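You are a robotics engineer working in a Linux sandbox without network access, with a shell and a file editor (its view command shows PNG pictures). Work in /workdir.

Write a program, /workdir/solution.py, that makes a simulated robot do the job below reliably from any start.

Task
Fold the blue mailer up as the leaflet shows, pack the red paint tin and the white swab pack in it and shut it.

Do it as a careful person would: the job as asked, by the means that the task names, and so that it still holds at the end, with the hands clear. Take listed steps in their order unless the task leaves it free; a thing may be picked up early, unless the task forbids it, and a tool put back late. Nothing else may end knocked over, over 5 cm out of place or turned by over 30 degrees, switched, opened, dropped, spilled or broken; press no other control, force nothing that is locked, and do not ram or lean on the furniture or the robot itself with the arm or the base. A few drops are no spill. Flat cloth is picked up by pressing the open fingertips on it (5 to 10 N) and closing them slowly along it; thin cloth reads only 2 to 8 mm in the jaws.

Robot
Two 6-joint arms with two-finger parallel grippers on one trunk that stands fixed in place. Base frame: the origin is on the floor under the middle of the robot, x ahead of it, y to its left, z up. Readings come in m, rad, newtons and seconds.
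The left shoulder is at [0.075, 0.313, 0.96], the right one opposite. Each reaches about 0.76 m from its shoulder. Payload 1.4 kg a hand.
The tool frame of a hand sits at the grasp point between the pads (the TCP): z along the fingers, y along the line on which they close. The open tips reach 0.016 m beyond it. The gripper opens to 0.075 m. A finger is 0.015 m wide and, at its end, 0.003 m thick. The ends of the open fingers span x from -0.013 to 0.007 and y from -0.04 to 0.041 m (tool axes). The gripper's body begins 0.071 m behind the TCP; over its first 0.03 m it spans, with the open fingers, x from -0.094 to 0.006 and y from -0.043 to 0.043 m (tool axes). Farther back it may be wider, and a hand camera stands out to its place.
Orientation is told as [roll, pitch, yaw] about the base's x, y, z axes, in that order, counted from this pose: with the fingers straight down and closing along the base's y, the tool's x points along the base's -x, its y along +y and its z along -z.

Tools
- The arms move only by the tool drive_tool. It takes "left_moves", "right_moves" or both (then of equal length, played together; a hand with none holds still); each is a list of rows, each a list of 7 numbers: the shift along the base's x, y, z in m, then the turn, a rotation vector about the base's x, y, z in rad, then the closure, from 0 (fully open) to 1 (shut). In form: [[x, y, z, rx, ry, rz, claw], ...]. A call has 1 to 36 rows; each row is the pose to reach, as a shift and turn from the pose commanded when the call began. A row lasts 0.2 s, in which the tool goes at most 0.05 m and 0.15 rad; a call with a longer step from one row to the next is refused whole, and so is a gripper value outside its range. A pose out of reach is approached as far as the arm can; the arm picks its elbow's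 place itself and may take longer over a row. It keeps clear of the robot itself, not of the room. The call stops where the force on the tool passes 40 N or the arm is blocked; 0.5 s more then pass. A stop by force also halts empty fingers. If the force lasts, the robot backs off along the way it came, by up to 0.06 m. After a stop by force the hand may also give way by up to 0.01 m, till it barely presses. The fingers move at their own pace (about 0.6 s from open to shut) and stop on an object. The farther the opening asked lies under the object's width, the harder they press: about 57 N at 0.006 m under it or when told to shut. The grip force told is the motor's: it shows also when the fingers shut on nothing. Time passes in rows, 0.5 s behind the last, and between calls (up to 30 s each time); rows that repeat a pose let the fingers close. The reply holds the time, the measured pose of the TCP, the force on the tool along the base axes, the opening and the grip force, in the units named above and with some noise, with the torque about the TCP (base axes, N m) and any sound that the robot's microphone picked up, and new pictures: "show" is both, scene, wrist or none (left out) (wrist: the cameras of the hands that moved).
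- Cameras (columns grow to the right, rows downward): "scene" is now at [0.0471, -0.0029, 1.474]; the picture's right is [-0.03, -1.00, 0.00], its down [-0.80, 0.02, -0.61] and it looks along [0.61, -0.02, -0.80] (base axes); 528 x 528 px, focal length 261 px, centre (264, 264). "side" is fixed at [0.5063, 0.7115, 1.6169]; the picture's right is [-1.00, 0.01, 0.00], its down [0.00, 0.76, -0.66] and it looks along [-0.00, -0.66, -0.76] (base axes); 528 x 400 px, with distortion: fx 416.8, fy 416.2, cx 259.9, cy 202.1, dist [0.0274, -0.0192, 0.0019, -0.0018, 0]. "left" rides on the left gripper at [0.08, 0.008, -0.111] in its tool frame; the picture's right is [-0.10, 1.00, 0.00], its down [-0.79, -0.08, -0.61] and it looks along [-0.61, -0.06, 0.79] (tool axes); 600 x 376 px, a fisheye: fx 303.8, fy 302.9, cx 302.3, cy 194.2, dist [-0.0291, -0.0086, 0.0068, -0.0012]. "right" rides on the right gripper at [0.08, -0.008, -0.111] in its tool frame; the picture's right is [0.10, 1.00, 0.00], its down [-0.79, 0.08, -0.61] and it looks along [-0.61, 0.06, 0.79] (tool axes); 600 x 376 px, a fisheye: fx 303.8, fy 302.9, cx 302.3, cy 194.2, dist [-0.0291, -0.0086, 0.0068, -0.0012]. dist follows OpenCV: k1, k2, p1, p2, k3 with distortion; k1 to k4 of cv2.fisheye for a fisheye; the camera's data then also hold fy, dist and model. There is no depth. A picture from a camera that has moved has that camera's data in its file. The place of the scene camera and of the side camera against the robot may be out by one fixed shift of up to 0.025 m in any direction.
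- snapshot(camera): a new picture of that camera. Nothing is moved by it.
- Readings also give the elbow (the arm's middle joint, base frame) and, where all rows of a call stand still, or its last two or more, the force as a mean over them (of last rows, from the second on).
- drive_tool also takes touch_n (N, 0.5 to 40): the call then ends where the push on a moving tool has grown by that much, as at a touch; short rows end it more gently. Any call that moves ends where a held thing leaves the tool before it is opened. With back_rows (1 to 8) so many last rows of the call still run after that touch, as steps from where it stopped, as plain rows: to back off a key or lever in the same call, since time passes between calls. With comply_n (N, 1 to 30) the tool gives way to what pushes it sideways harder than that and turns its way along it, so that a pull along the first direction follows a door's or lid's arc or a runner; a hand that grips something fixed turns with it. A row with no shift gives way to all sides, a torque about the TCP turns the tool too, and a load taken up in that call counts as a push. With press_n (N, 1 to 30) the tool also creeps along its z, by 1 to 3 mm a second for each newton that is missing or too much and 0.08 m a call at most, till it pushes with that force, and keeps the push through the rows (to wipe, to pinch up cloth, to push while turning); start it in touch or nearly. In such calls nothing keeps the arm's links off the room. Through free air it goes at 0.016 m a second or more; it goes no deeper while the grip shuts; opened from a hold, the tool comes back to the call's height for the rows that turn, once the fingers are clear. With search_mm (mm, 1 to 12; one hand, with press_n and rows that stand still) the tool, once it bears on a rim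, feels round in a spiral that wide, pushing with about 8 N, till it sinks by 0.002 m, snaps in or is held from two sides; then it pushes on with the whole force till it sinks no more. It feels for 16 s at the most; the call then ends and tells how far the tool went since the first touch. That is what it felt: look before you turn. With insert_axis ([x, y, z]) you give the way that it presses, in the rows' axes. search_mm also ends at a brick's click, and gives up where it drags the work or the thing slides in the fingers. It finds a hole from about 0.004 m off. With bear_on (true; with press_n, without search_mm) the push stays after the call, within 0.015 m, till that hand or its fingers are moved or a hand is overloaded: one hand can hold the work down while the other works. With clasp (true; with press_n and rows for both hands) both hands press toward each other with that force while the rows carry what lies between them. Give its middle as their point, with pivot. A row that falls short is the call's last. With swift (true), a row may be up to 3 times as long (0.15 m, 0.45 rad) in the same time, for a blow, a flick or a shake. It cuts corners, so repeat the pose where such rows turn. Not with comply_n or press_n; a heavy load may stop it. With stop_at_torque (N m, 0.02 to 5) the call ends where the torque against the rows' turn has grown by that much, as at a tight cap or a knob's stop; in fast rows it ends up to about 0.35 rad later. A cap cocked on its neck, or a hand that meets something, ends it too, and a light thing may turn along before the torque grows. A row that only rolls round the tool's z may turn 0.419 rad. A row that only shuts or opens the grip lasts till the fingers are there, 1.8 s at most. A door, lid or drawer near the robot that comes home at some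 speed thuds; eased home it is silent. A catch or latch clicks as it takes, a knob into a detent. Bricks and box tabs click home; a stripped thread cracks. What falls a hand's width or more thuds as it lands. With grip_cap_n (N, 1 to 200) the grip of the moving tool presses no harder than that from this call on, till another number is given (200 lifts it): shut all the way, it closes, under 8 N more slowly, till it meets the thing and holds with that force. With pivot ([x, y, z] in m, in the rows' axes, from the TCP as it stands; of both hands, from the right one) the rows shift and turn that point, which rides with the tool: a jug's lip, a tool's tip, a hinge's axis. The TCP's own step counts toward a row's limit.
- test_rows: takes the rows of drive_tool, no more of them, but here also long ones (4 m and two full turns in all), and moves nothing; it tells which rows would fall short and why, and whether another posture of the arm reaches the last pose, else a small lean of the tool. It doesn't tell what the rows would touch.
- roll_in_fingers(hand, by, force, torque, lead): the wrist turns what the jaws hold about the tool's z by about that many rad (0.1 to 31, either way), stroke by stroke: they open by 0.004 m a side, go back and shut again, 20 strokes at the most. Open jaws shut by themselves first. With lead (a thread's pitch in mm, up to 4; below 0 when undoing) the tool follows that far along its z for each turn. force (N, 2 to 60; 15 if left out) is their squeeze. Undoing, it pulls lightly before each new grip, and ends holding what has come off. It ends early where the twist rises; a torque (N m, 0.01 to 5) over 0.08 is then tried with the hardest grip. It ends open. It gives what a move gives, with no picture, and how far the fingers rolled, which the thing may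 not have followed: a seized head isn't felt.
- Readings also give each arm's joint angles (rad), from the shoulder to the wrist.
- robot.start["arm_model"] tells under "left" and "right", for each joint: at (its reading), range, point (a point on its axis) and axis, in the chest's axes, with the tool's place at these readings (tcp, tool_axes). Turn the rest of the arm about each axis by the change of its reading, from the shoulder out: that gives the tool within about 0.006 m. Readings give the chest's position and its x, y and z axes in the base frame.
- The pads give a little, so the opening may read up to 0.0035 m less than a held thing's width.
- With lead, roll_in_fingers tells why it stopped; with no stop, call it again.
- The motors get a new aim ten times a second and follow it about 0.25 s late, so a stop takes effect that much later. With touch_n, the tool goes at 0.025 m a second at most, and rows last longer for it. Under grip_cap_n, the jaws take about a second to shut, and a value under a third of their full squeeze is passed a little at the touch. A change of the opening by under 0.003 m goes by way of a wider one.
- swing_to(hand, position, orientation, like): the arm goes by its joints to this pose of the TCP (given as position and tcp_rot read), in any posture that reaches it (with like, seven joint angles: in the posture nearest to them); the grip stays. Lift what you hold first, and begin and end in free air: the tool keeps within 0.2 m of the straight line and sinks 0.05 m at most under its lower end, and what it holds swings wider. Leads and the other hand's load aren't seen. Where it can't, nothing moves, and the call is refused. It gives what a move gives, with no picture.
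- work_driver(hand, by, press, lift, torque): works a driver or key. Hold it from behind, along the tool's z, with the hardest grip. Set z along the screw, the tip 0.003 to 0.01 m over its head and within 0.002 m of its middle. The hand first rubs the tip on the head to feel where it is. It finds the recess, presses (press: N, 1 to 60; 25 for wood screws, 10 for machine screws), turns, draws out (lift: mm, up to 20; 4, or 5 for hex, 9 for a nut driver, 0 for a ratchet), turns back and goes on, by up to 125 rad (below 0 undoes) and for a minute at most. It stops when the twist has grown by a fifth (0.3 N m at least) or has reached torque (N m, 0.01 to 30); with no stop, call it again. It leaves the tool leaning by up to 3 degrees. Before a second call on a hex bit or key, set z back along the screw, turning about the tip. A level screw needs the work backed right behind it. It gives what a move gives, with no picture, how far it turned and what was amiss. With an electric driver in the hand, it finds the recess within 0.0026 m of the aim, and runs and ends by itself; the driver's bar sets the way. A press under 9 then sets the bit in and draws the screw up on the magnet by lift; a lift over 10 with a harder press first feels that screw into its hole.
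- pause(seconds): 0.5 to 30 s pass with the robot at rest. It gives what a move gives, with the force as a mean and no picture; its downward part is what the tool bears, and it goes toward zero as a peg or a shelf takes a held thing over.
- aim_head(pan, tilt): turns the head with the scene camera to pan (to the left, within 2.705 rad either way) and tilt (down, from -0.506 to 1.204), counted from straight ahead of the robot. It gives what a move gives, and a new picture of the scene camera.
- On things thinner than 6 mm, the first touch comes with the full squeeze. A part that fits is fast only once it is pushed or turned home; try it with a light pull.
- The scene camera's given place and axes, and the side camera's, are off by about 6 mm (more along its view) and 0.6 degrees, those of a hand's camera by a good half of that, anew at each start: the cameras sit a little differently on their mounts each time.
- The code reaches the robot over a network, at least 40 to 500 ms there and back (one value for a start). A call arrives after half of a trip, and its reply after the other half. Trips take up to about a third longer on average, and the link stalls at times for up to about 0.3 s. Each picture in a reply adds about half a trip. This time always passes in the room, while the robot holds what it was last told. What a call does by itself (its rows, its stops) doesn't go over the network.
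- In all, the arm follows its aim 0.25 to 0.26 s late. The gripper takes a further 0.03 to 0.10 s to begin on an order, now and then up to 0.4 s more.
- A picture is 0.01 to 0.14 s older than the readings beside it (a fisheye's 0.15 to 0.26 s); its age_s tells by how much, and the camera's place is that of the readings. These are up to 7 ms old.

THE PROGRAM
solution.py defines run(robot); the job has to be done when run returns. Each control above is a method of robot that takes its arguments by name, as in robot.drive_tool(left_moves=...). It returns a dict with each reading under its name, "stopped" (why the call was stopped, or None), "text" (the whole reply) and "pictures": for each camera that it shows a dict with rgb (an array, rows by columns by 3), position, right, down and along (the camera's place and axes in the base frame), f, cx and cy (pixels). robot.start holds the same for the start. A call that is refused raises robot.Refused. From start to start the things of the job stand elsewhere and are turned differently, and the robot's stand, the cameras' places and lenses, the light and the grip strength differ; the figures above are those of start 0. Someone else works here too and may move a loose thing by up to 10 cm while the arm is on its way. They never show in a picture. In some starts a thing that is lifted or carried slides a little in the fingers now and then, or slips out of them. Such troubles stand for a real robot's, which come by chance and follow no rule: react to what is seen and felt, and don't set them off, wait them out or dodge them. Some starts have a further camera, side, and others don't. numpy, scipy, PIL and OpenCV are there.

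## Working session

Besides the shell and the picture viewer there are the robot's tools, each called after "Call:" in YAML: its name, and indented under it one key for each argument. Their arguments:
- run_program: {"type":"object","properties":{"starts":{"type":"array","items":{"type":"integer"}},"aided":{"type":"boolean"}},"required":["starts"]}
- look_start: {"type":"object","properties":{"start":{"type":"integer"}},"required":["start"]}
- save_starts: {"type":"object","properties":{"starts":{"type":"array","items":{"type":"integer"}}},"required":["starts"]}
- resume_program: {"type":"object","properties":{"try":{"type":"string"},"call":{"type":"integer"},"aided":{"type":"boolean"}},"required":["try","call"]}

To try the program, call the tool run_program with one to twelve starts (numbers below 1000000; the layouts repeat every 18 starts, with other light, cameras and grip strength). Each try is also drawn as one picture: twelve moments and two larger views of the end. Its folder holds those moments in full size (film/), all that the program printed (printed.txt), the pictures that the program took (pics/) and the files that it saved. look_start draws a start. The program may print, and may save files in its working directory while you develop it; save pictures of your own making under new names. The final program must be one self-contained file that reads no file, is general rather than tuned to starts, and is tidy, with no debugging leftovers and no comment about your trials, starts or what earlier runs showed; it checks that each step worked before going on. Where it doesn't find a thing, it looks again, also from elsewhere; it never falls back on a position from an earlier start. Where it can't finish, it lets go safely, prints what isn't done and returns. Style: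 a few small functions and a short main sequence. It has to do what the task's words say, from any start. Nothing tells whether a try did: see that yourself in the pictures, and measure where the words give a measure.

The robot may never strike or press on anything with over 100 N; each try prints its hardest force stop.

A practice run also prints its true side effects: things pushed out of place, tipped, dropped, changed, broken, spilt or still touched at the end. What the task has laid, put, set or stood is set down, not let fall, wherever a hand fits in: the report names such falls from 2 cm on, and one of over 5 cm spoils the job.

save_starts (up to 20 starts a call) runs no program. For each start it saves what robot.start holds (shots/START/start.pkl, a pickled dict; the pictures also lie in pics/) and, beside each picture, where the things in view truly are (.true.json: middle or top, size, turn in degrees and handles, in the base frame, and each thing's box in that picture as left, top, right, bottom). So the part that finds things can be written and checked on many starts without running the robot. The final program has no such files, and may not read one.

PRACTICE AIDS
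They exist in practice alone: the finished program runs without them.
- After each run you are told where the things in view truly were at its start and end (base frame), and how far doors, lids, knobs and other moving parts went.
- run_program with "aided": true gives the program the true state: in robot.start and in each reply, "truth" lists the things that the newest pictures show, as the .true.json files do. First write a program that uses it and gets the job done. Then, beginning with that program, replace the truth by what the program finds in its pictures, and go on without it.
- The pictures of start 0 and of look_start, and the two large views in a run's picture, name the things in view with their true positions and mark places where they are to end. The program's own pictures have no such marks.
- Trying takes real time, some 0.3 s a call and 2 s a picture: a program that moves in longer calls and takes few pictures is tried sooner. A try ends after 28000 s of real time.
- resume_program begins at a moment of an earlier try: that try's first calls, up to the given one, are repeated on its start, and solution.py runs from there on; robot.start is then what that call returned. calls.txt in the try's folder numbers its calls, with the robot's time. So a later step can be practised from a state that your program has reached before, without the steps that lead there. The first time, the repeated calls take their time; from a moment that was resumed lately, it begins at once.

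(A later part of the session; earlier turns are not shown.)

```bash
cd /workdir; cat dev/core.py
```

```text
import cv2
import numpy as np
from scipy.ndimage import map_coordinates
from scipy.spatial.transform import Rotation

HANDS = ('left', 'right')
SIDE = {'left': -1, 'right': 1}
DOWN = np.diag([-1.0, 1.0, -1.0])
UP = np.array([0.0, 0.0, 1.0])
TIP = (0, 0, 16)
OPEN = 75.0
APEX_X, APEX_Y = 5.0, 2.0


class Trouble(Exception):
    """A step of the job could not be done."""


# ---------------------------------------------------------------- geometry

def cross(a, b):
    a, b = np.asarray(a, float), np.asarray(b, float)
    return a[..., [1, 2, 0]] * b[..., [2, 0, 1]] - a[..., [2, 0, 1]] * b[..., [1, 2, 0]]


def turn(degrees):
    """Rotation matrix of a rotation vector given in degrees."""
    return cv2.Rodrigues(np.radians(np.array(degrees, float)))[0]


def turn_of(matrix):
    return np.degrees(Rotation.from_matrix(matrix).as_rotvec())


def tool(yaw=0, pitch=0, tilt=0):
    """Hand orientation in the mailer's frame. At zero the fingers point down and close along u,
    with the camera in front. pitch swings the fingertips toward +v, tilt toward +u."""
    return turn([0, -tilt, 0]) @ turn([pitch, 0, 0]) @ turn([0, 0, 90 + yaw]) @ DOWN


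class Way:
    """A point of a path: the point `at` of the tool goes to `place` and presses there with `force`."""

    def __init__(self, place, hand, gap=0, force=(0, 0, 0), at=TIP):
        self.place, self.force, self.at = (np.array(vector, float) for vector in (place, force, at))
        self.hand, self.gap = hand, gap

    def but(self, **changes):
        return Way(**{**vars(self), **changes})

    def moved(self, *shift, **changes):
        return self.but(place=self.place + shift, **changes)


# ---------------------------------------------------------------- arms

class Arm:
    """Kinematics of one arm, with a model of its soft, sticky and slightly bent joints."""
    JOINTS = [0, 1, 3, 4, 5, 6]
    STIFFNESS = np.radians([65, 65, 65, 15, 10, 10])        # N m per degree
    FRICTION = np.array([0.22, 0.68, 0.5, 0.45, 0.5, 0.42])  # degrees of lag
    FLEX = np.array([0.08, 0.09, 0.04, 0.3, 0.2, 0.2])      # degrees per N m, not in the readings

    def __init__(self, name, start):
        model, chest = start['arm_model'][name], np.array(start['chest position']) * 1000
        self.name = name
        self.zero = np.degrees(model['at'])[self.JOINTS]
        self.range = np.degrees(model['range'])[self.JOINTS]
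        self.points = np.array(model['point'])[self.JOINTS] * 1000 + chest
        self.axes = np.array(model['axis'])[self.JOINTS]
        self.axes /= np.linalg.norm(self.axes, axis=1)[:, None]
        self.tcp = np.array(model['tcp']) * 1000 + chest
        self.frame = Rotation.from_matrix(np.array(model['tool_axes']).T).as_matrix()
        self.offset = np.zeros(6)
        self.gap = min(OPEN, start[name + '_width'] * 1000)
        self.read(start)
        self.relax()

    def read(self, reply):
        self.reading = np.degrees(reply[self.name + '_joint angles'])[self.JOINTS]
        self.read_pose = (np.array(reply[self.name + '_position']) * 1000,
                          Rotation.from_euler('xyz', reply[self.name + '_tcp_rot']).as_matrix() @ DOWN)
        self.width = reply[self.name + '_width'] * 1000

    def relax(self):
        """The robot has set its aim to where the hand stands."""
        self.aim, self.goal = self.read_pose, self.reading
        self.slack, self.force, self.at = np.zeros(6), np.zeros(3), np.array(TIP, float)

    def forward(self, q):
        rot, shift, points, axes = np.eye(3), np.zeros(3), [], []
        for axis, point, angle in zip(self.axes, self.points, q - self.zero):
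            points.append(rot @ point + shift)
            axes.append(rot @ axis)
            step = turn(axis * angle)
            shift, rot = shift + rot @ (point - step @ point), rot @ step
        return rot @ self.tcp + shift, rot @ self.frame, np.array(points), np.array(axes)

    def inverse(self, place, hand, q):
        """True joint angles for a pose of the TCP, and by how much it is missed.
        The elbow stays bent, because the stretched arm shakes."""
        low, high = (self.range + [3, -3]).T + self.offset
        low[2] = 45
        for _ in range(40):
            p, rot, points, axes = self.forward(q)
            miss = np.r_[place - p, 200 * np.radians(turn_of(hand @ rot.T))]
            if np.linalg.norm(miss) < 0.02:
                break
            jac = np.vstack([cross(axes, p - points).T, 200 * axes.T])
            step = np.degrees(np.linalg.solve(jac.T @ jac + 10 * np.eye(6), jac.T @ miss))
            q = np.clip(q + step * min(1, 20 / np.abs(step).max()), low, high)
        return q, np.linalg.norm(miss)

    def torques(self, q, force, at):
        """Joint torques that the arm's weight brings and that a force at the tool needs."""
        p, rot, points, axes = self.forward(q)
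        weight = np.zeros(6)
        for mass, centre, n in ((1.0, points[1:3].mean(0), 2), (1.0, points[2:4].mean(0), 3), (0.35, points[3], 3),
                                (0.35, points[4:].mean(0), 4), (0.8, p + rot @ [-30, 0, -90], 6)):
            weight[:n] -= 9.81 * mass * cross(axes[:n], centre - points[:n])[:, 2]
        return weight / 1000, cross(axes, p + rot @ at - points) @ force / 1000

    def bent(self, q):
        """True joint angles, but for the fixed offsets."""
        weight, push = self.torques(q, self.force, self.at)
        return q + self.FLEX * (weight - push)

    def pose(self, q=None):
        """True pose of the TCP."""
        return self.forward(self.bent(self.reading if q is None else q) + self.offset)[:2]

    def step(self, place, hand, force, at):
        """Next aim that brings the tool's point `at` truly to `place`, pressing with `force`."""
        q, miss = self.inverse(place - hand @ at, hand, self.bent(self.goal) + self.offset)
        weight, push = self.torques(q, force, at)
        goal = q - self.offset - self.FLEX * (weight - push)
        self.slack = np.clip(self.slack + (goal - self.goal) / 0.15, -1, 1)
        self.goal, self.force, self.at = goal, force, at
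        aim = goal + push / self.STIFFNESS + self.FRICTION * self.slack
        return self.forward(np.clip(aim, self.range[:, 0] + 0.5, self.range[:, 1] - 0.5))[:2], miss


# ---------------------------------------------------------------- the mailer

def panels():
    """name: (parent, outward direction, distance of the crease, outline), as the blank lies flat."""
    def both(half):
        return half + [(-u, v) for u, v in half[::-1]]

    table = {
        'base': (None, None, 0, both([(98, -59), (98, 59)])),
        'front': ('base', (0, -1), 59, both([(95, -59), (95, -123), (10.5, -123), (7.5, -115.5), (0.1, -112.5)])),
        'back': ('base', (0, 1), 59, both([(95, 59), (95, 124)])),
        'lid': ('back', (0, 1), 124, both([(87, 124), (87, 239)])),
        'tuck': ('lid', (0, 1), 239, both([(82, 239), (82, 280), (77, 291), (66, 296)]))}
    ear = [(95, 62.5), (145, 62.5), (148, 65.5), (148, 108), (124, 119.5), (95, 120.5)]
    wing = [(87, 125), (105, 131.5), (118, 143), (130, 158), (142, 177), (142, 215), (87, 231)]
    for hand, s in SIDE.items():
        for name, parent, crease, outline in (
                ('front ear', 'front', 95, [(u, -v) for u, v in ear]),
                ('back ear', 'back', 95, ear),
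                ('wing', 'lid', 87, wing),
                ('outer', 'base', 98, [(98, -60), (163.3, -60), (163.3, 60), (98, 60)]),
                ('top', hand + ' outer', 163.3, [(163.3, -56.5), (170, -56.5), (170, 56.5), (163.3, 56.5)]),
                ('inner', hand + ' top', 170, [(170, -56.5), (233, -53.5), (233, 53.5), (170, 56.5)])):
            table[f'{hand} {name}'] = (parent, (s, 0), crease, [(s * u, v) for u, v in outline])
    return table


def outline_points(outline, spacing=5):
    """Points along an outline, the outward normal at each, and which of them are corners."""
    corners = np.array(outline, float)
    sense = np.sign(cv2.contourArea(corners.astype(np.float32), True))
    points, normals, is_corner = [], [], []
    for a, b in zip(corners, np.roll(corners, -1, 0)):
        length = np.linalg.norm(b - a)
        count = max(1, round(length / spacing))
        for k in range(count):
            points.append([*(a + (b - a) * k / count), 0])
            normals.append([sense * (b - a)[1] / length, -sense * (b - a)[0] / length, 0])
            is_corner.append(k == 0)
    return np.array(points), np.array(normals), np.array(is_corner)


PANELS = panels()
CREASES = [name for name in PANELS if name != 'base']
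OUTLINES = [outline_points(panel[3]) for panel in PANELS.values()]
CORNER = np.concatenate([outline[2] for outline in OUTLINES])
CUTS = np.cumsum([len(outline[0]) for outline in OUTLINES])[:-1]


def panel_frames(angles):
    """For each panel, the rotation and shift from the flat blank to the folded mailer."""
    frames = {'base': (np.eye(3), 1.5 * UP)}
    for name in CREASES:
        parent, (du, dv), crease, _ = PANELS[name]
        angle = angles.get(name, 0)
        rot, shift = frames[parent]
        fold, pivot = turn([dv * angle, -du * angle, 0]), crease * np.array([du, dv, 0])
        frames[name] = rot @ fold, shift + rot @ (pivot - fold @ pivot)
    return frames


# ---------------------------------------------------------------- pictures

class Picture:
    """A camera picture, sorted into the mailer's blue, bright background and the rest."""

    def __init__(self, name, data, arm=None):
        self.name, self.data, self.arm = name, data, arm
        self.place = np.array(data['position']) * 1000
        self.axes = np.array([data['right'], data['down'], data['along']], float)
        rgb = data['rgb'].astype(np.float32)
        self.chroma = np.maximum(rgb[..., 2] - rgb[..., 0], -30)
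        tint, light = (rgb[..., 2] - rgb[..., 0]) / (rgb.sum(2) + 30), rgb.sum(2)
        self.clear = np.ones(light.shape, np.uint8)
        self.dark = (tint < 0.06) & (light < 0.55 * np.percentile(light, 85))
        if arm:
            self.joints, self.width = arm.bent(arm.reading), arm.width
            self.read_pose, self.model_pose = arm.read_pose, arm.forward(arm.reading)[:2]
            self.hide_fingers()
        self.blue = ((tint > 0.09) * self.clear).astype(np.float32)
        self.ground = ((tint < 0.01) * (light > 0.4 * np.percentile(light, 80)) * self.clear).astype(np.float32)
        self.vote = (self.blue - self.ground)[::2, ::2]

    def hide_fingers(self):
        place, hand = self.read_pose
        sections = ((16, -9, 3), (-12, -30, 9), (-37, -55, 20), (-55, -94, 28), (-80, -94, 28))
        parts = [[(x, s * (self.width / 2 + y), z) for z, back, thick in sections for x in (6, back)
                  for y in (0, thick)] for s in (-1, 1)]
        parts.append([(x, y, z) for x in (10, -94) for y in np.linspace(-58, 58, 7) for z in (-66, -105)])
        for part in parts:
            pixels = self.project(np.array(part) @ hand.T + place, self.place, self.axes)
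            cv2.fillConvexPoly(self.clear, cv2.convexHull(pixels.astype(np.int32)), 0)
        self.clear = cv2.erode(self.clear, np.ones((21, 21), np.uint8))

    def fingertips(self, errors):
        """Pixels of the two fingertips, given the errors of the camera's mount."""
        place, hand = self.read_pose
        tips = np.array([(APEX_X, s * (self.width / 2 + APEX_Y), 16) for s in (-1, 1)]) @ hand.T + place
        return self.project(tips, self.place + hand @ errors[3:6], self.axes @ turn(hand @ errors[:3]).T)

    def find_fingertips(self):
        """Pixels at which the two dark fingers end."""
        solid = cv2.morphologyEx(self.dark.astype(np.uint8), cv2.MORPH_OPEN, np.ones((3, 3), np.uint8))
        found = []
        for column, row in self.fingertips(np.zeros(6)).astype(int):
            labels = cv2.connectedComponents(solid[row - 35:row + 45, column - 40:column + 40])[1]
            rows, columns = np.nonzero(labels == np.bincount(labels[-1], minlength=2)[1:].argmax() + 1)
            top = rows <= rows.min() + 2 if len(rows) else []
            found.append((columns[top].mean() + column - 40, rows.min() + row - 35) if len(rows) else (np.nan,) * 2)
        return np.array(found)

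    def camera(self, errors):
        """True place and axes of the camera, given the errors of its mount and of its arm's joints."""
        if not self.arm:
            return self.place + errors[3:6], self.axes @ turn(errors[:3]).T
        (p0, r0), (p1, r1) = self.model_pose, self.arm.forward(self.joints + errors[6:12])[:2]
        place, hand = self.read_pose
        swing = r1 @ r0.T
        return (place + p1 - p0 + swing @ (self.place - place + hand @ errors[3:6]),
                self.axes @ (swing @ turn(hand @ errors[:3])).T)

    def project(self, points, place, axes):
        data = self.data
        x, y, z = np.moveaxis((points - place) @ axes.T, -1, 0)
        if data.get('model') == 'fisheye':
            radius = np.hypot(x, y) + 1e-9
            angle = np.arctan2(radius, z)
            scale = angle * np.polyval([*data['dist'][::-1], 1], np.minimum(angle, 1.3) ** 2) / radius
        else:
            scale = 1 / np.maximum(z, 1)
        return np.stack([data['cx'] + data['f'] * x * scale, data['cy'] + data.get('fy', data['f']) * y * scale], -1)

    def cover(self, pixels, scale=1.0):
        """Mask of the mailer's panels, whose outline points lie at these pixels."""
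        mask = np.zeros(np.ceil(np.array(self.blue.shape) * scale).astype(int), np.uint8)
        for outline in np.split(np.clip(pixels * scale * 8, -3e4, 3e4).astype(np.int32), CUTS):
            cv2.fillPoly(mask, [outline], 1, shift=3)
        return mask

    def find_edges(self, pixels, normals, reach):
        """Along each normal, the distance to where blue gives way to background, and whether it does."""
        span = np.arange(-reach.max() - 4, reach.max() + 4, 0.5)
        where = pixels[:, None] + span[:, None] * normals[:, None]
        chroma, blue, ground = (map_coordinates(layer, [where[..., 1], where[..., 0]], order=1)
                                for layer in (self.chroma, self.blue, self.ground))
        fall = (chroma[:, 6:-10] - chroma[:, 10:-6]) * (blue[:, 3:-13] > 0.5)
        fall *= (np.maximum(ground[:, 13:-3], ground[:, 16:]) > 0.5) * (np.abs(span[8:-8]) <= reach[:, None])
        best = (fall / (1 + (span[8:-8] / reach[:, None]) ** 2)).argmax(1)
        return span[8:-8][best], fall.max(1) > 5


class Belief:
    """Kalman estimate of the arms' and cameras' errors, the mailer's pose and its crease angles."""
    CAMERA = {'left': np.arange(12), 'right': np.arange(12, 24), 'scene': np.arange(24, 30)}
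    SHAKE, TRUNK, POSE = np.arange(30, 36), np.arange(36, 42), np.arange(42, 46)
    BLEED = {'left': 46, 'right': 47, 'scene': 48}
    ANGLES = np.arange(49, 49 + len(CREASES))

    def __init__(self):
        hand = [0.3] * 3 + [3, 3, 5] + [2, 1, 1, 3, 2, 2.5]
        scene, trunk = [0.7] * 3 + [14] * 3, [0.5, 0.7, 3, 4, 4, 4]
        spread = hand * 2 + scene + [0] * 6 + trunk + [0, 0, 20, 0] + [0.15, 0.15, 0.3] + [0.05] * len(CREASES)
        self.mean, self.cov = np.zeros(len(spread)), np.diag(np.square(spread))
        self.mean[self.POSE] = 400, 0, 740, -90
        self.mean[list(self.BLEED.values())] = 0.1, 0.1, 1.2
        self.mean[self.TRUNK[1]] = 0.7
        self.random = np.random.default_rng(0)

    def angles(self, x=None):
        return dict(zip(CREASES, (self.mean if x is None else x)[self.ANGLES]))

    def from_room(self, place, axes, x):
        """A pose in the room, in the frame that the arms stand in."""
        swing, chest = turn(x[self.TRUNK[:3]]), 960 * UP
        return swing @ (place - chest) + chest + x[self.TRUNK[3:]], swing @ axes

    def frame(self, x=None):
        """Origin and axes of the mailer: u to its right, v toward its lid, w up."""
        x = self.mean if x is None else x
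        return self.from_room(x[self.POSE[:3]], turn(x[self.POSE[3]] * UP), x)

    def reset(self, index, value, spread):
        self.cov[index, :] = self.cov[:, index] = 0
        self.mean[index], self.cov[index, index] = value, np.square(spread)

    def expect(self, crease, angle, spread):
        self.reset(self.ANGLES[CREASES.index(crease)], angle, spread)

    def loosen(self, shift, yaw):
        index = self.POSE[[0, 1, 3]]
        self.cov[index, index] += np.square([shift, shift, yaw])

    def camera(self, picture, x=None):
        x = self.mean if x is None else x
        errors = x[self.CAMERA[picture.name]]
        if picture.arm:
            return picture.camera(errors + np.r_[np.zeros(6), x[self.SHAKE]])
        place, axes = picture.camera(errors)
        place, axes = self.from_room(place, axes.T, x)
        return place, axes.T

    def pixels(self, picture, x, outward=0):
        """Where the outlines of the panels' visible faces lie in a picture."""
        place, axes = self.camera(picture, x)
        origin, frame = self.frame(x)
        eye, points = (place - origin) @ frame, []
        for (rot, shift), (flat, normals, _) in zip(panel_frames(self.angles(x)).values(), OUTLINES):
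            face = 1.5 * np.clip((eye - shift) @ rot[:, 2] / 1.5, -1, 1)
            points.append((flat + outward * normals + face * UP) @ rot.T + shift)
        return picture.project(np.concatenate(points) @ frame.T + origin, place, axes)

    def overlap(self, picture, x):
        return float(picture.vote[picture.cover(self.pixels(picture, x), 0.5) > 0].sum())

    def search(self, pictures, root, rounds=7, count=70):
        """Rough fit: the state, in units of its spread, at which the panels best cover the blue."""
        centre, width, best = np.zeros(len(root)), 1.0, (-np.inf, None)
        for _ in range(rounds):
            tries = centre + width * self.random.standard_normal((count, len(root)))
            tries[0] = centre
            scores = np.array([sum(self.overlap(p, self.mean + root @ z) for p in pictures) for z in tries])
            order = np.argsort(-scores)
            best = max(best, (scores[order[0]], tries[order[0]]), key=lambda pair: pair[0])
            centre, width = (tries[order[:5]].mean(0) + best[1]) / 2, width * 0.65
        return best[1]

    def edge_terms(self, picture, x, root, reach):
        """Misfit of the mailer's outline in a picture (pixels) and its derivative by the state."""
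        pixels = self.pixels(picture, x)
        along = np.concatenate([np.roll(p, -1, 0) - p for p in np.split(pixels, CUTS)])
        normals = along[:, ::-1] * [1, -1] / (np.linalg.norm(along, axis=1)[:, None] + 1e-9)
        normals *= np.where(((self.pixels(picture, x, 1) - pixels) * normals).sum(1) < 0, -1, 1)[:, None]
        free = 1 - picture.cover(pixels).astype(np.float32)
        use = ~CORNER & (np.linalg.norm(along, axis=1) > 0.5)
        for distance in (2.5, 5):
            use &= map_coordinates(free, (pixels + distance * normals).T[::-1], order=0) > 0
        jac = np.zeros((use.sum(), len(x)))
        if not use.any():
            return np.zeros(0), jac
        for i in np.r_[self.CAMERA[picture.name], self.SHAKE, self.TRUNK, self.POSE, self.ANGLES]:
            moved = self.pixels(picture, x + 0.01 * np.eye(len(x))[i])
            jac[:, i] = ((moved - pixels) * normals)[use].sum(1) / 0.01
        jac[:, self.BLEED[picture.name]] = -1
        jac, pixels = jac @ root, pixels - x[self.BLEED[picture.name]] * normals
        reach = np.minimum(reach, 3 + 3 * np.linalg.norm(jac, axis=1))
        misfit, found = picture.find_edges(pixels[use], normals[use], reach)
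        return misfit[found], jac[found]

    def fit_mount(self, pictures):
        """Place a hand's camera by where it sees that hand's own open fingertips."""
        picture, index = pictures[0], self.CAMERA[pictures[0].name][:6]
        seen = np.nanmedian([p.find_fingertips() for p in pictures], axis=0)
        expected, jac = picture.fingertips(self.mean[index]), np.zeros((4, len(self.mean)))
        for i, change in zip(index, np.eye(6)):
            jac[:, i] = (picture.fingertips(self.mean[index] + 0.1 * change) - expected).ravel() / 0.1
        misfit, spread = (seen - expected).ravel(), jac @ self.cov @ jac.T + 2 * np.eye(4)
        if misfit @ np.linalg.solve(spread, misfit) < 30:
            gain = self.cov @ jac.T @ np.linalg.inv(spread)
            self.mean, self.cov = self.mean + gain @ misfit, self.cov - gain @ jac @ self.cov

    def update(self, pictures, rough=False):
        """Fit the state to pictures. Returns how many outline points of each agree with it."""
        self.reset(self.SHAKE, 0, 0.15)
        values, vectors = np.linalg.eigh(self.cov)
        root = vectors * np.sqrt(np.maximum(values, 0))
        z = self.search(pictures, root) if rough else np.zeros(len(root))
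        for reach in (18, 12, 8, 5, 3, 3):
            terms = [self.edge_terms(picture, self.mean + root @ z, root, reach) for picture in pictures]
            misfit, jac = (np.concatenate(part) for part in zip(*terms))
            step = np.zeros(len(z))
            for _ in range(5):
                weight = 0.3 / (1 + ((misfit - jac @ step) / max(0.8, reach / 5)) ** 2) / max(1, reach / 5) ** 2
                normal = jac.T @ (jac * weight[:, None]) + np.eye(len(z))
                step = np.linalg.solve(normal, jac.T @ (weight * misfit) - z)
            z = z + step
        self.mean, self.cov = self.mean + root @ z, root @ np.linalg.solve(normal, root.T)
        return [int((np.abs(misfit) < 1.5).sum()) for misfit, _ in terms]


# ---------------------------------------------------------------- the robot

class Worker:
    """Moves both hands in the mailer's frame and keeps the belief up to date."""

    def __init__(self, robot):
        self.robot = robot
        self.arms = {name: Arm(name, robot.start) for name in HANDS}
        self.belief = Belief()

    def tip(self, name, at=TIP):
        """Where a point of a hand truly is, in the mailer's frame."""
        (place, hand), (origin, frame) = self.arms[name].pose(), self.belief.frame()
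        return (place + hand @ at - origin) @ frame

    def here(self, name, at=None):
        """The last path point of a hand."""
        arm, (origin, frame) = self.arms[name], self.belief.frame()
        place, hand = arm.pose(arm.goal)
        at = arm.at if at is None else np.array(at, float)
        return Way((place + hand @ at - origin) @ frame, frame.T @ hand, arm.gap, arm.force @ frame, at)

    def leg(self, ends, speed):
        """Aims, row by row, for the hands to go straight to these path points together."""
        origin, frame = self.belief.frame()
        starts = {name: self.here(name, end.at) for name, end in ends.items()}
        swings = {name: turn_of(end.hand @ starts[name].hand.T) for name, end in ends.items()}
        count = int(np.ceil(max(max(np.linalg.norm(end.place - starts[name].place) / speed,
                                    np.linalg.norm(swings[name]) / min(6.5, speed * 0.6),
                                    np.linalg.norm(end.force - starts[name].force) / 4, 0.1)
                                for name, end in ends.items())))
        rows = []
        for share in np.arange(1, count + 1) / count:
            row = {}
            for name, end in ends.items():
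                arm, start = self.arms[name], starts[name]
                place = start.place + share * (end.place - start.place)
                force = start.force + share * (end.force - start.force)
                aim, miss = arm.step(origin + frame @ place, frame @ turn(share * swings[name]) @ start.hand,
                                     frame @ force, start.at)
                self.note_miss(name, miss)
                arm.gap = start.gap + share * (end.gap - start.gap)
                row[name] = (*aim, arm.gap)
            rows.append(row)
        return rows

    def note_miss(self, name, miss):
        pass

    def move(self, speed=30, hold=0, **paths):
        """Drive the hands along paths, point by point together; speed is in mm a row."""
        options = {key: paths.pop(key) for key in list(paths) if key not in HANDS}
        rows = []
        for i in range(max(map(len, paths.values()))):
            rows += self.leg({name: path[i] for name, path in paths.items() if i < len(path)},
                             speed[min(i, len(speed) - 1)] if np.ndim(speed) else speed)
        last, fine = {name: (*self.arms[name].aim, self.arms[name].gap) for name in paths}, []
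        for row in rows + [{}] * hold:
            row = {**last, **row}
            swings = {name: turn_of(row[name][1] @ last[name][1].T) for name in row}
            count = int(1 + max(max(np.linalg.norm(row[name][0] - last[name][0]) / 48,
                                    np.linalg.norm(swings[name]) / 8.4) for name in row))
            for share in np.arange(1, count + 1) / count:
                fine.append({name: (last[name][0] + share * (row[name][0] - last[name][0]),
                                    turn(share * swings[name]) @ last[name][1], row[name][2]) for name in row})
            last = row
        return all(self.send(fine[i:i + 36], options) for i in range(0, len(fine), 36))

    def send(self, rows, options):
        moves = {}
        for name in rows[0]:
            place, hand = self.arms[name].aim
            moves[name + '_moves'] = [[*map(float, (row[name][0] - place) / 1000),
                                       *map(float, np.radians(turn_of(row[name][1] @ hand.T))),
                                       float(np.clip(1 - row[name][2] / OPEN, 0, 1))] for row in rows]
            self.arms[name].aim = rows[-1][name][:2]
        reply = self.reply = self.robot.drive_tool(**moves, **options)
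        short = bool(reply['stopped']) or 'out of reach' in reply['text']
        for arm in self.arms.values():
            arm.read(reply)
            if short:
                arm.relax()
        return not short

    def settle(self):
        """With both hands in free air, take out what is left between the aims and the hands."""
        for arm in self.arms.values():
            (p0, r0), (p1, r1) = arm.forward(arm.goal)[:2], arm.forward(arm.reading)[:2]
            if np.linalg.norm(p1 - p0) > 3.5:
                arm.aim, arm.goal = (arm.aim[0] + p1 - p0, r1 @ r0.T @ arm.aim[1]), arm.reading

    def picture(self, name):
        return Picture(name, self.robot.snapshot(camera=name)['pictures'][name], self.arms.get(name))

    def look(self, *cameras, rough=False):
        """Fit the belief to new pictures; returns how many outline points agree in each."""
        self.pictures = [self.picture(name) for name in cameras]
        support = [self.belief.update([picture], rough)[0] for picture in self.pictures]
        self.recalibrate()
        return support

    def recalibrate(self):
        for name, arm in self.arms.items():
            arm.offset = self.belief.mean[Belief.CAMERA[name][6:]]


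def find_blank(worker):
    """First guess at the flat blank's pose from the scene camera, then a fit to its outline."""
    belief, picture = worker.belief, worker.picture('scene')
    count, labels, stats, _ = cv2.connectedComponentsWithStats(picture.blue.astype(np.uint8))
    if count < 2:
        return False
    rows, columns = np.nonzero(labels == 1 + stats[1:, cv2.CC_STAT_AREA].argmax())
    data = picture.data
    rays = np.c_[(columns - data['cx']) / data['f'], (rows - data['cy']) / data['f'], np.ones(len(rows))] @ picture.axes
    depths = (belief.mean[belief.POSE[2]] - picture.place[2]) / np.minimum(rays[:, 2], -0.1)
    middle = np.average(picture.place + depths[:, None] * rays, axis=0, weights=depths ** 3)
    guesses = []
    for yaw in range(-180, 180, 6):
        x = belief.mean.copy()
        x[belief.POSE[[0, 1, 3]]] = *(middle - turn(yaw * UP) @ [0, 55, 0])[:2], yaw
        guesses.append((belief.overlap(picture, x), *x[belief.POSE[[0, 1, 3]]]))
    belief.reset(belief.POSE[[0, 1, 3]], max(guesses)[1:], [30, 30, 6])
    return belief.update([picture], rough=True)[0] > 120
```

```bash
cd /workdir; cat dev/steps.py; cat dev/devx.py; cat dev/build.py; cat dev/e9.py
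```

```text
# ---------------------------------------------------------------- the job

def mirrored(way):
    """A right-hand path point for the left hand."""
    flip, swap = np.diag([-1.0, 1, 1]), np.diag([1.0, -1, 1])
    return Way(flip @ way.place, flip @ way.hand @ swap, way.gap, flip @ way.force, swap @ way.at)


def sided(name, path):
    return path if name == 'right' else [mirrored(way) for way in path]


def both(path):
    return {name: sided(name, path) for name in HANDS}


def outer_tip(gap):
    """Inner front corner of the right hand's right fingertip."""
    return 5, -gap / 2, 16


def calibrate(worker):
    """Look at the flat blank with both hand cameras from several postures."""
    views = {name: [] for name in HANDS}
    for i, (place, hand) in enumerate((((130, 60, 150), tool(40, 20, -10)), ((120, 40, 90), tool(70, 0, -45)),
                                       ((150, 130, 70), tool(30, 45, 0)), ((130, 90, 70), tool(0, 15, 0)))):
        worker.move(**both([Way(place, hand, OPEN)]), hold=1)
        worker.look(*HANDS, rough=i < 2)
        for picture in worker.pictures:
            views[picture.name].append(picture)
    for pictures in views.values():
        worker.belief.fit_mount(pictures)
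    worker.recalibrate()


def arc(crease, radius, angle):
    """Point at this distance from an upward-folding crease at u = crease, and the way out along the panel."""
    out = np.array([np.cos(np.radians(angle)), 0, np.sin(np.radians(angle))])
    return np.array([crease, 0, 1.5]) + radius * out, out


def sweep(crease, length, v, first, last, hand, depth=12, push=3):
    """Path on which closed fingertips, set under a raised flap, carry it round its crease."""
    path, flush = [], 100 - np.degrees(np.arcsin(-hand[0, 2]))
    for angle in np.linspace(first, last, 2 + int(abs(last - first) / 10)):
        edge, out = arc(crease, length, angle)
        inward = np.array([-out[2], 0, out[0]])
        along = arc(0, 0, max(angle, flush))[1]
        path.append(Way(edge - 1.5 * inward - depth * along + [0, v, 0], hand, 0, push * inward, (5, 3, 16)))
    return path


def on(panel, u, v, angles):
    """Where a point on the outer face of the blank lies with the creases at these angles, and the way inward."""
    rot, shift = panel_frames(angles)[panel]
    return rot @ [u, v, -1.5] + shift, rot[:, 2]


def sprung(peak):
    """Angle to which a crease springs back."""
    return 0.585 * (peak - 10)


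def rest_height(hand, gap=0):
    """Height of the middle of the fingertips when their lowest corner is at zero."""
    return -min(hand[2] @ [x, y * (gap / 2 + 3), 0] for x in (-9, 6) for y in (-1, 1))


def reach(worker, name, u, v):
    """Level distance of a point of the mailer's frame from the foot of an arm."""
    origin, frame = worker.belief.frame()
    return np.linalg.norm((origin + frame @ [u, v, 0] - worker.arms[name].points[0])[:2])


def clamp(worker, u, v, force):
    """Set one finger of each open hand on the table beside two opposite edges and clamp the blank between them."""
    land, press = {}, {}
    for name, s in SIDE.items():
        pitch = np.clip((reach(worker, name, s * (u - 37), v) - 400) / 4, -12, 36)
        way = Way((u + 8, v, 0), tool(0, pitch, -7), 46, at=(5 if pitch > 0 else -8, -23, 16))
        land[name] = sided(name, [way.moved(0, 0, 35), way.moved(0, 0, 5), way.moved(0, 0, -2), way.but(force=(0, 0, -3))])
        press[name] = sided(name, [way.moved(-6, 0, 0, force=(-force, 0, -3))])
    worker.move(speed=(30, 15, 4), **land)
    worker.move(speed=3, hold=1, **press)
    span = worker.tip('right', press['right'][0].at)[0] - worker.tip('left', press['left'][0].at)[0]
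    worker.p('SPAN', span - 2 * u)
    return {name: path[0] for name, path in press.items()} if span > 2 * u - 16 else None


def let_go(worker, out=15, up=110):
    paths = {}
    for name, s in SIDE.items():
        way = worker.here(name)
        way = way.but(place=worker.tip(name, way.at), force=np.zeros(3))
        paths[name] = [way.moved(s * out, 0, w) for w in (3, up)]
    worker.move(speed=(10, 30), **paths)


def slide(worker, goal):
    """Clamp the flat blank by a pair of ears and slide it to (x, y), square to the robot."""
    belief, index = worker.belief, Belief.POSE[[0, 1, 3]]
    for _ in range(4):
        *now, yaw = belief.mean[index]
        shift = turn(-yaw * UP) @ [*np.subtract(goal, now), 0]
        if np.linalg.norm(shift) < 15 and abs(yaw + 90) < 4:
            return
        far = max(reach(worker, name, s * 111, 80) for name, s in SIDE.items()) > 550
        held = clamp(worker, 148, -75 if far else 80, 7)
        if held:
            paths = {name: [] for name in HANDS}
            for share in np.linspace(0, 1, 6):
                part = turn(share * (-90 - yaw) * UP)
                for name, way in held.items():
                    paths[name].append(way.but(place=part @ way.place + share * shift, hand=part @ way.hand,
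                                               force=part @ (way.force * [1, 1, 0.4])))
            worker.move(speed=10, hold=1, **paths)
            worker.snap('left', 'right')
            belief.mean[index] = *goal, -90
        let_go(worker)
        belief.loosen(8 + 0.1 * np.linalg.norm(shift), 3 + 0.1 * abs(yaw + 90))
        worker.look(*HANDS, 'scene', rough=True)
    raise Trouble('the mailer does not slide into place')


def squeeze_wing(worker, enough=29):
    held = clamp(worker, 142, 197, 11)
    way = held['right']
    floor, angle = worker.tip('right', way.at)[2], 0
    for drive in np.arange(2.5, 5.1, 0.25):
        edge, out = arc(87, 55, angle + 12)[0], arc(87, 55, angle + 6)[1]
        force = -(11 if angle < 20 else 9.5) * out + drive * np.array([-out[2], 0, out[0]])
        worker.move(speed=4, right=[way.but(place=edge + [2, 197, floor - 1.5], force=force)], left=[held['left'].but(force=(-force[0], 0, -3))])
        angle = np.degrees(np.arcsin(np.clip((worker.tip('right', way.at)[2] - floor) / 55, 0, 1)))
        worker.p('NOW', angle); worker.snap('scene')
        if angle > enough:
            break
    let_go(worker, 30, 60)
    worker.belief.expect('right wing', sprung(angle), 8)


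def lid_path(angles):
    """Path on which the shut right hand, behind the lid, carries it and the back wall forward."""
    path = []
    for angle in angles:
        u, along, off, yaw, pitch, tilt = (np.interp(angle, (0, 20, 50, 80, 100, 115, 130, 160), row) for row in (
            (64, 64, 64, 62, 58, 40, 20, 10), (190, 188, 178, 170, 165, 150, 140, 135), (17, 16, 13, 9, 7, 6, 5, 4),
            (0, 0, 0, 0, 5, 20, 40, 50), (20, 14, 10, 2, -10, -12, -12, -10), (-55, -66, -66, -58, -44, -38, -28, -25)))
        place, inward = on('lid', u, along, {'back': angle})
        path.append(hint(Way(place - off * inward, tool(yaw, pitch, tilt), 0, 2.0 * inward + [-1, 0, 0]), back=angle))
    return path


def press(place, hand, force, gap=0):
    """Path that sets the fingertips on the card at (u, v) and bears down."""
    way = Way((*place, 3 + rest_height(hand, gap)), hand, gap)
    return [way.moved(0, 0, 50), way.moved(0, 0, 5), way.moved(0, 0, -1), way.but(force=(0, 0, -force))]


def unpress(worker, name, up=50):
    way = worker.here(name).but(force=np.zeros(3))
    return [way, way.moved(0, 0, up)]


def unloaded(path):
    return [way.but(force=np.zeros(3)) for way in path]




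# ---------------------------------------------------------------- dev hooks
import pickle
np.set_printoptions(precision=1, suppress=True, linewidth=200)
_Worker = Worker
class Worker(_Worker):
    def __init__(s, robot):
        s.out = open('out.txt', 'w'); s.states = {}; s.pics = []; s.t = robot.start['time']; s.dry = 'DRY' in globals(); s.tr = {}; s.misses = {}
        if 'STATE' in globals():
            s.robot = robot; d = pickle.loads(STATE); s.arms = {}; s.belief = Belief(); s.belief.mean, s.belief.cov = d['B']
            for h in HANDS: s.arms[h] = Arm.__new__(Arm); s.arms[h].__dict__.update(d[h])
            s.__dict__.update(d.get('extra', {}))
        else: _Worker.__init__(s, robot)
        s.truth(robot.start)
    def p(s, *a): print(*a, file=s.out, flush=True)
    def truth(s, r):
        t = r.get('truth') or []
        s.seen = {x['name']: x for x in (t['things'] if isinstance(t, dict) else t)}; s.tr.update(s.seen)
    def save(s):
        if s.dry: return
        ex = {k: v for k, v in s.__dict__.items() if k in ('memo',)}
        s.states[round(s.t, 1)] = pickle.dumps(dict(B=(s.belief.mean, s.belief.cov), extra=ex, **{h: s.arms[h].__dict__ for h in HANDS}))
        pickle.dump(s.states, open('states.pkl', 'wb'))
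    def note_miss(s, name, miss):
        if miss > 1: s.misses[name] = max(s.misses.get(name, 0), miss)
    def send(s, rows, options):
        ok = _Worker.send(s, rows, options); r = s.reply; s.t = r['time']; fr = s.belief.frame()[1]
        for h in rows[0]:
            w = s.here(h); a = s.arms[h]
            s.p(f"t={s.t:.1f}", h[0], 'at', s.tip(h, w.at), 'err', s.tip(h, w.at) - w.place, 'F', -np.array(r[h + '_contact_force']) @ fr, 'w%.1f' % a.width, 'MISS %.0f' % s.misses.pop(h) if h in s.misses else '')
        extra = [l[:230] for l in r['text'].split('\n') if l and not l.startswith(('left_', 'right_', 'time', 'chest', 'head', 'stops so far', 'left joints', 'right joints', 'stopped in'))]
        if extra or r['stopped']: s.p('   >>', (r['stopped'] or '')[:200], extra)
        s.save(); return ok
    def picture(s, name):
        r = s.robot.snapshot(camera=name); s.truth(r); s.last_pic = p = Picture(name, r['pictures'][name], s.arms.get(name))
        s.pics.append(p); s.allseen.update(s.seen); return p
    allseen = {}
    def angles_true(s):
        d = {n[12:].replace(' wall', '').replace(' lid wing', ' wing').replace(' flap', ''): t['now'] for n, t in s.allseen.items() if 'now' in t}
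        return d
    def look(s, *cams, **kw):
        if s.dry: s.pictures = []; return [200] * len(cams)
        s.allseen = {}; s.pics = []; before = (s.belief.mean.copy(), s.belief.cov.copy())
        sup = _Worker.look(s, *cams, **kw); m = s.allseen.get('blue mailer', {}); T = s.angles_true(); A = s.belief.angles()
        s.p('LOOK', cams, sup, s.belief.mean[Belief.POSE], 'true', m.get('centre'), m.get('yaw'), ' '.join(f"{''.join(x[0] for x in k.split()) if ' ' in k else k}={A[k]:.0f}/{T.get(k, '?')}" for k in CREASES if abs(A[k]) > 2 or abs(T.get(k, 0)) > 2))
        s.n = getattr(s, 'n', 0) + 1
        pickle.dump(dict(before=before, after=s.belief.mean, T=T, m=m, kw=kw, pics=[(p.name, p.data, dict(p.arm.__dict__) if p.arm else None) for p in s.pics]), open(f'look{s.t:06.1f}_{s.n}.pkl', 'wb'))
        s.save(); return sup
    def snap(s, *cams):
        if s.dry: return
        s.allseen = {}
        for c in cams: s.truth(s.robot.snapshot(camera=c)); s.allseen.update(s.seen)
        m = s.allseen.get('blue mailer', {})
        s.p('SNAP', m.get('centre'), m.get('yaw'), m.get('tilt', ''), {k: v for k, v in s.angles_true().items() if abs(v) > 1})
_find_blank = find_blank
def find_blank(w):
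    if w.dry:
        m = w.tr['blue mailer']; w.belief.mean[Belief.POSE] = m['centre'][0] * 1000, m['centre'][1] * 1000, 740, m['yaw']; return True
    ok = _find_blank(w); m = w.tr.get('blue mailer', {}); w.p('FIND', ok, w.belief.mean[Belief.POSE], m.get('centre'), m.get('yaw')); return ok

if 'DRY' in globals(): Belief.fit_mount = lambda *a: None
HINT = {}
def hint(way, **angles):
    HINT[tuple(np.round(np.abs(way.place), 3))] = {k.replace('_', ' '): v for k, v in angles.items()}; return way
# python3 dev/build.py EXP [RUN TIME]  -> solution.py = core + devx + steps + EXP
import sys,pickle,glob,os
rd=lambda n: open(f'/workdir/dev/{n}.py').read()
src=rd('core')+rd('devx')
if len(sys.argv)>2:
    d=sorted(glob.glob(f'/workdir/runs/{sys.argv[2]}*'))[0]; st=pickle.load(open(d+'/states.pkl','rb')); t=float(sys.argv[3]); k=min(st,key=lambda x:abs(x-t))
    src+=f'\nSTATE={st[k]!r}\n'
    print(os.path.basename(d),k,[l.strip() for l in open(d+'/calls.txt') if abs(float(l.split()[1])-k)<0.11])
open('/workdir/solution.py','w').write(src+(rd('steps') if os.path.exists('/workdir/dev/steps.py') else '')+'\n'+rd(sys.argv[1]))
def run(robot):
    w=Worker(robot); B=w.belief
    first = Way((150, 190, 3), tool(0, 20, -55), at=(6,-3,16))
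    w.move(speed=(30, 10, 4), left=press((-25,-10), tool(-90,10,5), 20), right=[first.moved(6,0,40), first.moved(2,0,7), first])
    w.move(speed=6, right=[first.moved(-40,0,0), first.moved(-78,0,1,force=(-2,0,1))])
    w.snap('scene')
    path = lid_path(range(20, 101, 10))
    for part in (path[:1], path[1:3], path[3:5], path[5:7], path[7:]):
        w.move(speed=12, right=part); w.snap('right', 'scene')
    w.move(speed=15, right=unloaded(lid_path(range(90, 30, -10)))); w.snap('scene')
    B.expect('back',52,10)
    w.move(speed=(30,30,30,10,4), left=unpress(w,'left')+press((-152,20), tool(0,0,38), 22))
    path = lid_path(range(50, 161, 10))
    for part in (path[:6], path[6:8], path[8:10], path[10:]):
        w.move(speed=12, right=part); w.snap('right', 'scene')
    w.move(speed=15, right=unloaded(lid_path(range(150, 60, -10)))); w.snap('right','scene')
```

```bash
cd /workdir; ls pics start0/pics; cat dev/dry.py; cat dev/post.py; cat dev/mon.py; tail -5 runs/035_start10/calls.txt; ls runs/035_start10 runs/035_start10/film
```

```text
pics:
a.png
b.png
m0.png
m1.png
m2.png
mosaic.png

start0/pics:
000_left.json
000_left.png
000_right.json
000_right.png
000_scene.json
000_scene.png
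000_side.json
000_side.png
# kinematic dry run: python3 dev/dry.py START [x=350] [v] [c]   (x= forces canonical pose; c = clearances)
import sys,pickle,json,os,re,numpy as np,cv2
os.makedirs('/tmp/dry',exist_ok=True); os.chdir('/tmp/dry')
src=re.sub(r'\nSTATE=.*\n','\n',open('/workdir/solution.py').read())
G={'DRY':True}; G.update({a.split('=')[0]:float(a.split('=')[1]) for a in sys.argv[2:] if a[0].isupper()}); exec(src,G)
Rot,turn,DOWN=G['Rotation'],G['turn'],G['DOWN']
opt=dict((a.split('=')+[1])[:2] for a in sys.argv[2:])
def cloud(gap):
    Z=np.arange(16,-72,-4.); zs=[-80,-55,-37,-12,16]; P={}
    pts=[(x,s*(gap/2+y),z) for z in Z for x in np.linspace(6,np.interp(z,zs,[-94,-94,-55,-30,-9]),3+int((16-z)/6)) for y in (0,np.interp(z,zs,[27,27,17,8,3])) for s in (-1,1)]
    pts=np.array(pts); P['tip']=pts[pts[:,2]>-5]; P['finger']=pts[pts[:,2]<=-5]
    box=lambda x,y,z,d=8: np.array([(a,b,c) for a in np.linspace(*x,2+int((x[1]-x[0])/d)) for b in np.linspace(*y,2+int((y[1]-y[0])/d)) for c in np.linspace(*z,2+int((z[1]-z[0])/d)) if a in x or b in y or c in z])
    P['body']=np.r_[box((-94,6),(-50,50),(-101,-71)),box((-80,-8),(-36,36),(-230,-101),12)]
    P['cam']=np.r_[box((62,100),(-26,26),(-140,-102)),box((-8,62),(-15,15),(-128,-108))]
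    return P
def panel_dist(pts,angles):
    out={'table':pts[:,2].min()}
    for name,(rot,shift) in G['panel_frames'](angles).items():
        q=(pts-shift)@rot; poly=np.array(G['PANELS'][name][3],np.float32); near=q[np.abs(q[:,2])<12]
        near=near[((near[:,:2]>poly.min(0)-12)&(near[:,:2]<poly.max(0)+12)).all(1)]
        if len(near):
            d=np.array([-cv2.pointPolygonTest(poly,(float(a),float(b)),True) for a,b,_ in near]); v=np.hypot(np.maximum(d,0),near[:,2])-1.5
            ins=near[d<0,2]
            out[name]=-min(ins.max(),-ins.min())-1.5 if len(ins) and ins.max()>0>ins.min() else v.min()
    return out
class R:
    class Refused(Exception): pass
    def __init__(s,n):
        s.start=pickle.load(open(f'/workdir/shots/{n}/start.pkl','rb'))
        s.T=json.load(open(f'/workdir/shots/{n}/pics/000_scene.true.json')); s.start['truth']=s.T; s.t=0
    def rep(s):
        r=dict(time=s.t,text='',stopped=None,truth=s.T)
        for h,a in s.w.arms.items():
            p,Q=a.forward(a.goal)[:2]
            r.update({h+'_position':p/1000,h+'_tcp_rot':Rot.from_matrix(Q@DOWN).as_euler('xyz'),h+'_width':max(a.gap,3)/1000,h+'_contact_force':[0,0,0],h+'_joint angles':np.radians(np.insert(a.goal,2,0))})
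        return r
    def drive_tool(s,**k):
        s.t+=0.2*len(k.get('left_moves',k.get('right_moves')))+0.8
        return s.rep()
    def pause(s,seconds): s.t+=seconds; return s.rep()
W=G['Worker']; init=W.__init__
def i2(s,robot):
    init(s,robot); robot.w=s; m=s.tr['blue mailer']
    s.belief.mean[G['Belief'].POSE]=(float(opt['x']),float(opt.get('y',0)),740,float(opt.get('yaw',-90))) if 'x' in opt else (m['centre'][0]*1000,m['centre'][1]*1000,740,m['yaw'])
W.__init__=i2
leg=W.leg
def leg2(s,ends,speed):
    from scipy.spatial import cKDTree
    a0={**s.belief.angles(),**getattr(s,'held',{})}; a1=s.belief.angles(); s.held={}
    for e in ends.values(): s.held.update(G['HINT'].get(tuple(np.round(np.abs(e.place),3)),{}))
    a1.update(s.held); st={h:s.here(h,ends[h].at if h in ends else None) for h in G['HANDS']}
    rows=leg(s,ends,speed); s.nleg=getattr(s,'nleg',0)+1; worst={}
    for h in ends:
        a=s.arms[h]; m=np.minimum(a.goal-a.range[:,0],a.range[:,1]-a.goal); m[2]=a.goal[2]-45
        if m.min()<9: worst[h[0]+' joint%d'%m.argmin()]=m.min()
    if 'c' in opt:
        o,fr=s.belief.frame()
        for f in np.linspace(0,1,min(len(rows),6)+1)[1:]:
            ang={k:a0[k]+f*(a1[k]-a0[k]) for k in a0}; allp={}
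            for h in G['HANDS']:
                a=st[h]; e=ends.get(h,a); Rm=turn(f*G['turn_of'](e.hand@a.hand.T))@a.hand; p=a.place+f*(e.place-a.place)-Rm@a.at
                g=a.gap if e.gap is None else a.gap+f*(e.gap-a.gap); parts={k:v@Rm.T+p for k,v in cloud(g).items()}; allp[h]=np.concatenate(list(parts.values()))
                for k,v in parts.items():
                    for n,d in panel_dist(v,ang).items():
                        if d<(5 if k!='tip' else -2.5): key=f'{h[0]} {k}/{n}'; worst[key]=min(worst.get(key,99),d)
                wp=allp[h]@fr.T+o; pl=wp[wp[:,2]<925]
                if len(pl) and pl[:,0].min()<175: worst[h[0]+' plate']=pl[:,0].min()-160
            d=cKDTree(allp['left']).query(allp['right'])[0].min()
            if d<30: worst['hands']=min(worst.get('hands',99),d)
    if worst: s.p('CLASH leg',s.nleg,{h[0]:np.round(e.place).tolist() for h,e in ends.items()},{k:round(v) for k,v in s.held.items()},' '.join(f'[{k} {v:.0f}]' for k,v in worst.items()))
    return rows
W.leg=leg2
r=R(int(sys.argv[1])); G['run'](r); print('time',round(r.t))
for l in open('out.txt'):
    if 'MISS' in l or 'CLASH' in l or 'v' in opt: print(l.strip().replace('CLASH ','').replace('.0',''))
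# posture search helper: from post import *
import pickle,numpy as np,cv2,itertools,sys
exec(open('/workdir/dev/core.py').read()); exec(open('/workdir/dev/steps.py').read())
np.set_printoptions(precision=1,suppress=True,linewidth=200)
START=pickle.load(open('/workdir/shots/10/start.pkl','rb')); ARM={h:Arm(h,START) for h in HANDS}
_c={}
def cloud(gap):
    if gap in _c: return _c[gap]
    Z=np.arange(16,-72,-4.); zs=[-80,-55,-37,-12,16]; P={}
    pts=np.array([(x,s*(gap/2+y),z) for z in Z for x in np.linspace(6,np.interp(z,zs,[-94,-94,-55,-30,-9]),3+int((16-z)/6)) for y in (0,np.interp(z,zs,[27,27,17,8,3])) for s in (-1,1)])
    P['tip']=pts[pts[:,2]>-5]; P['finger']=pts[pts[:,2]<=-5]
    box=lambda x,y,z,d=8: np.array([(a,b,c) for a in np.linspace(*x,2+int((x[1]-x[0])/d)) for b in np.linspace(*y,2+int((y[1]-y[0])/d)) for c in np.linspace(*z,2+int((z[1]-z[0])/d)) if a in x or b in y or c in z])
    P['body']=np.r_[box((-94,6),(-50,50),(-101,-71)),box((-80,-8),(-36,36),(-230,-101),12)]
    P['cam']=np.r_[box((62,100),(-26,26),(-140,-102)),box((-8,62),(-15,15),(-128,-108))]
    _c[gap]=P; return P
SD={}
for n,p in PANELS.items():
    m=np.zeros((800,800),np.uint8); cv2.fillPoly(m,[np.round(np.array(p[3])+400).astype(np.int32)],1)
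    SD[n]=cv2.distanceTransform(1-m,cv2.DIST_L2,5)
def dist(pts,frames,skip=()):
    out={'table':pts[:,2].min()}
    for n,(rot,shift) in frames.items():
        if n in skip: continue
        q=(pts-shift)@rot; ij=np.clip(np.round(q[:,:2]+400).astype(int),0,799); d=SD[n][ij[:,1],ij[:,0]]; ins=q[d==0,2]
        out[n]=-min(ins.max(),-ins.min())-1.5 if len(ins) and ins.max()>0>ins.min() else np.hypot(d,q[:,2]).min()-1.5
    return out
def check(h,way,states,x0,y0=0,parts=('finger','body','cam'),skip=()):
    """worst clearances of a posture"""
    o=np.array([x0,y0,740.]); fr=turn([0,0,-90]); p=way.place-way.hand@way.at; res={}
    C={k:v@way.hand.T+p for k,v in cloud(way.gap).items()}
    for st in states:
        F=st if 'base' in st else panel_frames(st)
        for k in parts:
            for n,d in dist(C[k],F,skip).items():
                if k=='finger': d=d*2 if d>0 else d
                res[k+'/'+n]=min(res.get(k+'/'+n,99),d)
    wp=np.concatenate(list(C.values()))@fr.T+o; pl=wp[wp[:,2]<925]; res['plate']=pl[:,0].min()-165 if len(pl) else 99
    a=ARM[h]; q,miss=a.inverse(o+fr@p,fr@way.hand,np.array([-15*-SIDE[h],70,90,40,90,0.]) if 0 else a.reading)
    m=np.minimum(q-a.range[:,0],a.range[:,1]-q); m[2]=q[2]-40
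    res['joint%d'%m.argmin()]=m.min()*2-miss*5
    _,_,_,ax=a.forward(q); res['sing']=2*(np.degrees(np.arccos(abs(ax[5]@ax[2])))-12)
    return res
def show(res,n=4): return ' '.join(f'[{k} {v:.0f}]' for k,v in sorted(res.items(),key=lambda kv:kv[1])[:n])
def search(h,mk,grid,states,xs,top=6,**kw):
    states=[panel_frames(s) for s in states]; out=[]
    for g in itertools.product(*grid):
        res={}
        for x0 in xs:
            for k,v in check(h,mk(*g),states if x0==xs[0] else [],x0,**kw).items(): res[k]=min(v,res.get(k,99))
        out.append((min(res.values()),g,res))
    for s,g,res in sorted(out,key=lambda t:-t[0])[:top]: print(round(s),g,show(res))
#!/usr/bin/env python3
# usage: mon.py RUN cols scale names...   (names: prefix of pics, or 'all', or cam name, or a:b index slice with cam)
import sys,glob,os
from PIL import Image, ImageDraw
run=sys.argv[1]
run=sorted(glob.glob('/workdir/runs/*'))[-1] if run=='last' else glob.glob(f'/workdir/runs/{run}*')[0]
cols=int(sys.argv[2]); sc=float(sys.argv[3]); fs=[]
allf=[f for f in sorted(glob.glob(run+'/pics/*.png')) if not os.path.basename(f).startswith('000')]
for a in sys.argv[4:]:
    if a=='list': print(' '.join(os.path.basename(f)[:-4] for f in allf)); sys.exit()
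    if '@' in a:
        cam,sl=a.split('@'); L=[f for f in allf if cam in os.path.basename(f)]; fs+=eval(f'L[{sl}]') if ':' in sl else [L[int(i)] for i in sl.split(',')]
    else: fs+=[f for f in allf if a=='all' or a in os.path.basename(f)]
ims=[]
for f in fs:
    im=Image.open(f).convert('RGB'); n=os.path.basename(f)[:-4]
    if 'left' in n or 'right' in n: im=im.rotate(180).crop((60,0,540,376))
    elif 'scene' in n: im=im.crop((124,130,404,350)).resize((480,376),Image.LANCZOS)
    else: im=im.crop((120,90,440,340)).resize((480,376),Image.LANCZOS)
    im=im.resize((int(480*sc),int(376*sc)),Image.LANCZOS); ImageDraw.Draw(im).text((3,3),n,fill=(255,0,0)); ims.append(im)
w,h=ims[0].size; W=Image.new('RGB',(w*min(cols,len(ims)),h*((len(ims)+cols-1)//cols)))
for i,im in enumerate(ims): W.paste(im,(w*(i%cols),h*(i//cols)))
W.save('/workdir/pics/a.png')
61 102.9 s snapshot
62 103.6 s snapshot
63 108.2 s drive_tool
64 108.7 s snapshot
65 109.4 s snapshot
runs/035_start10:
calls.txt
film
film.png
out.txt
pics
printed.txt
solution.py
states.pkl

runs/035_start10/film:
00_34s.png
01_45s.png
02_55s.png
03_62s.png
04_69s.png
05_72s.png
06_79s.png
07_88s.png
08_94s.png
09_100s.png
10_104s.png
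11_110s.png
```

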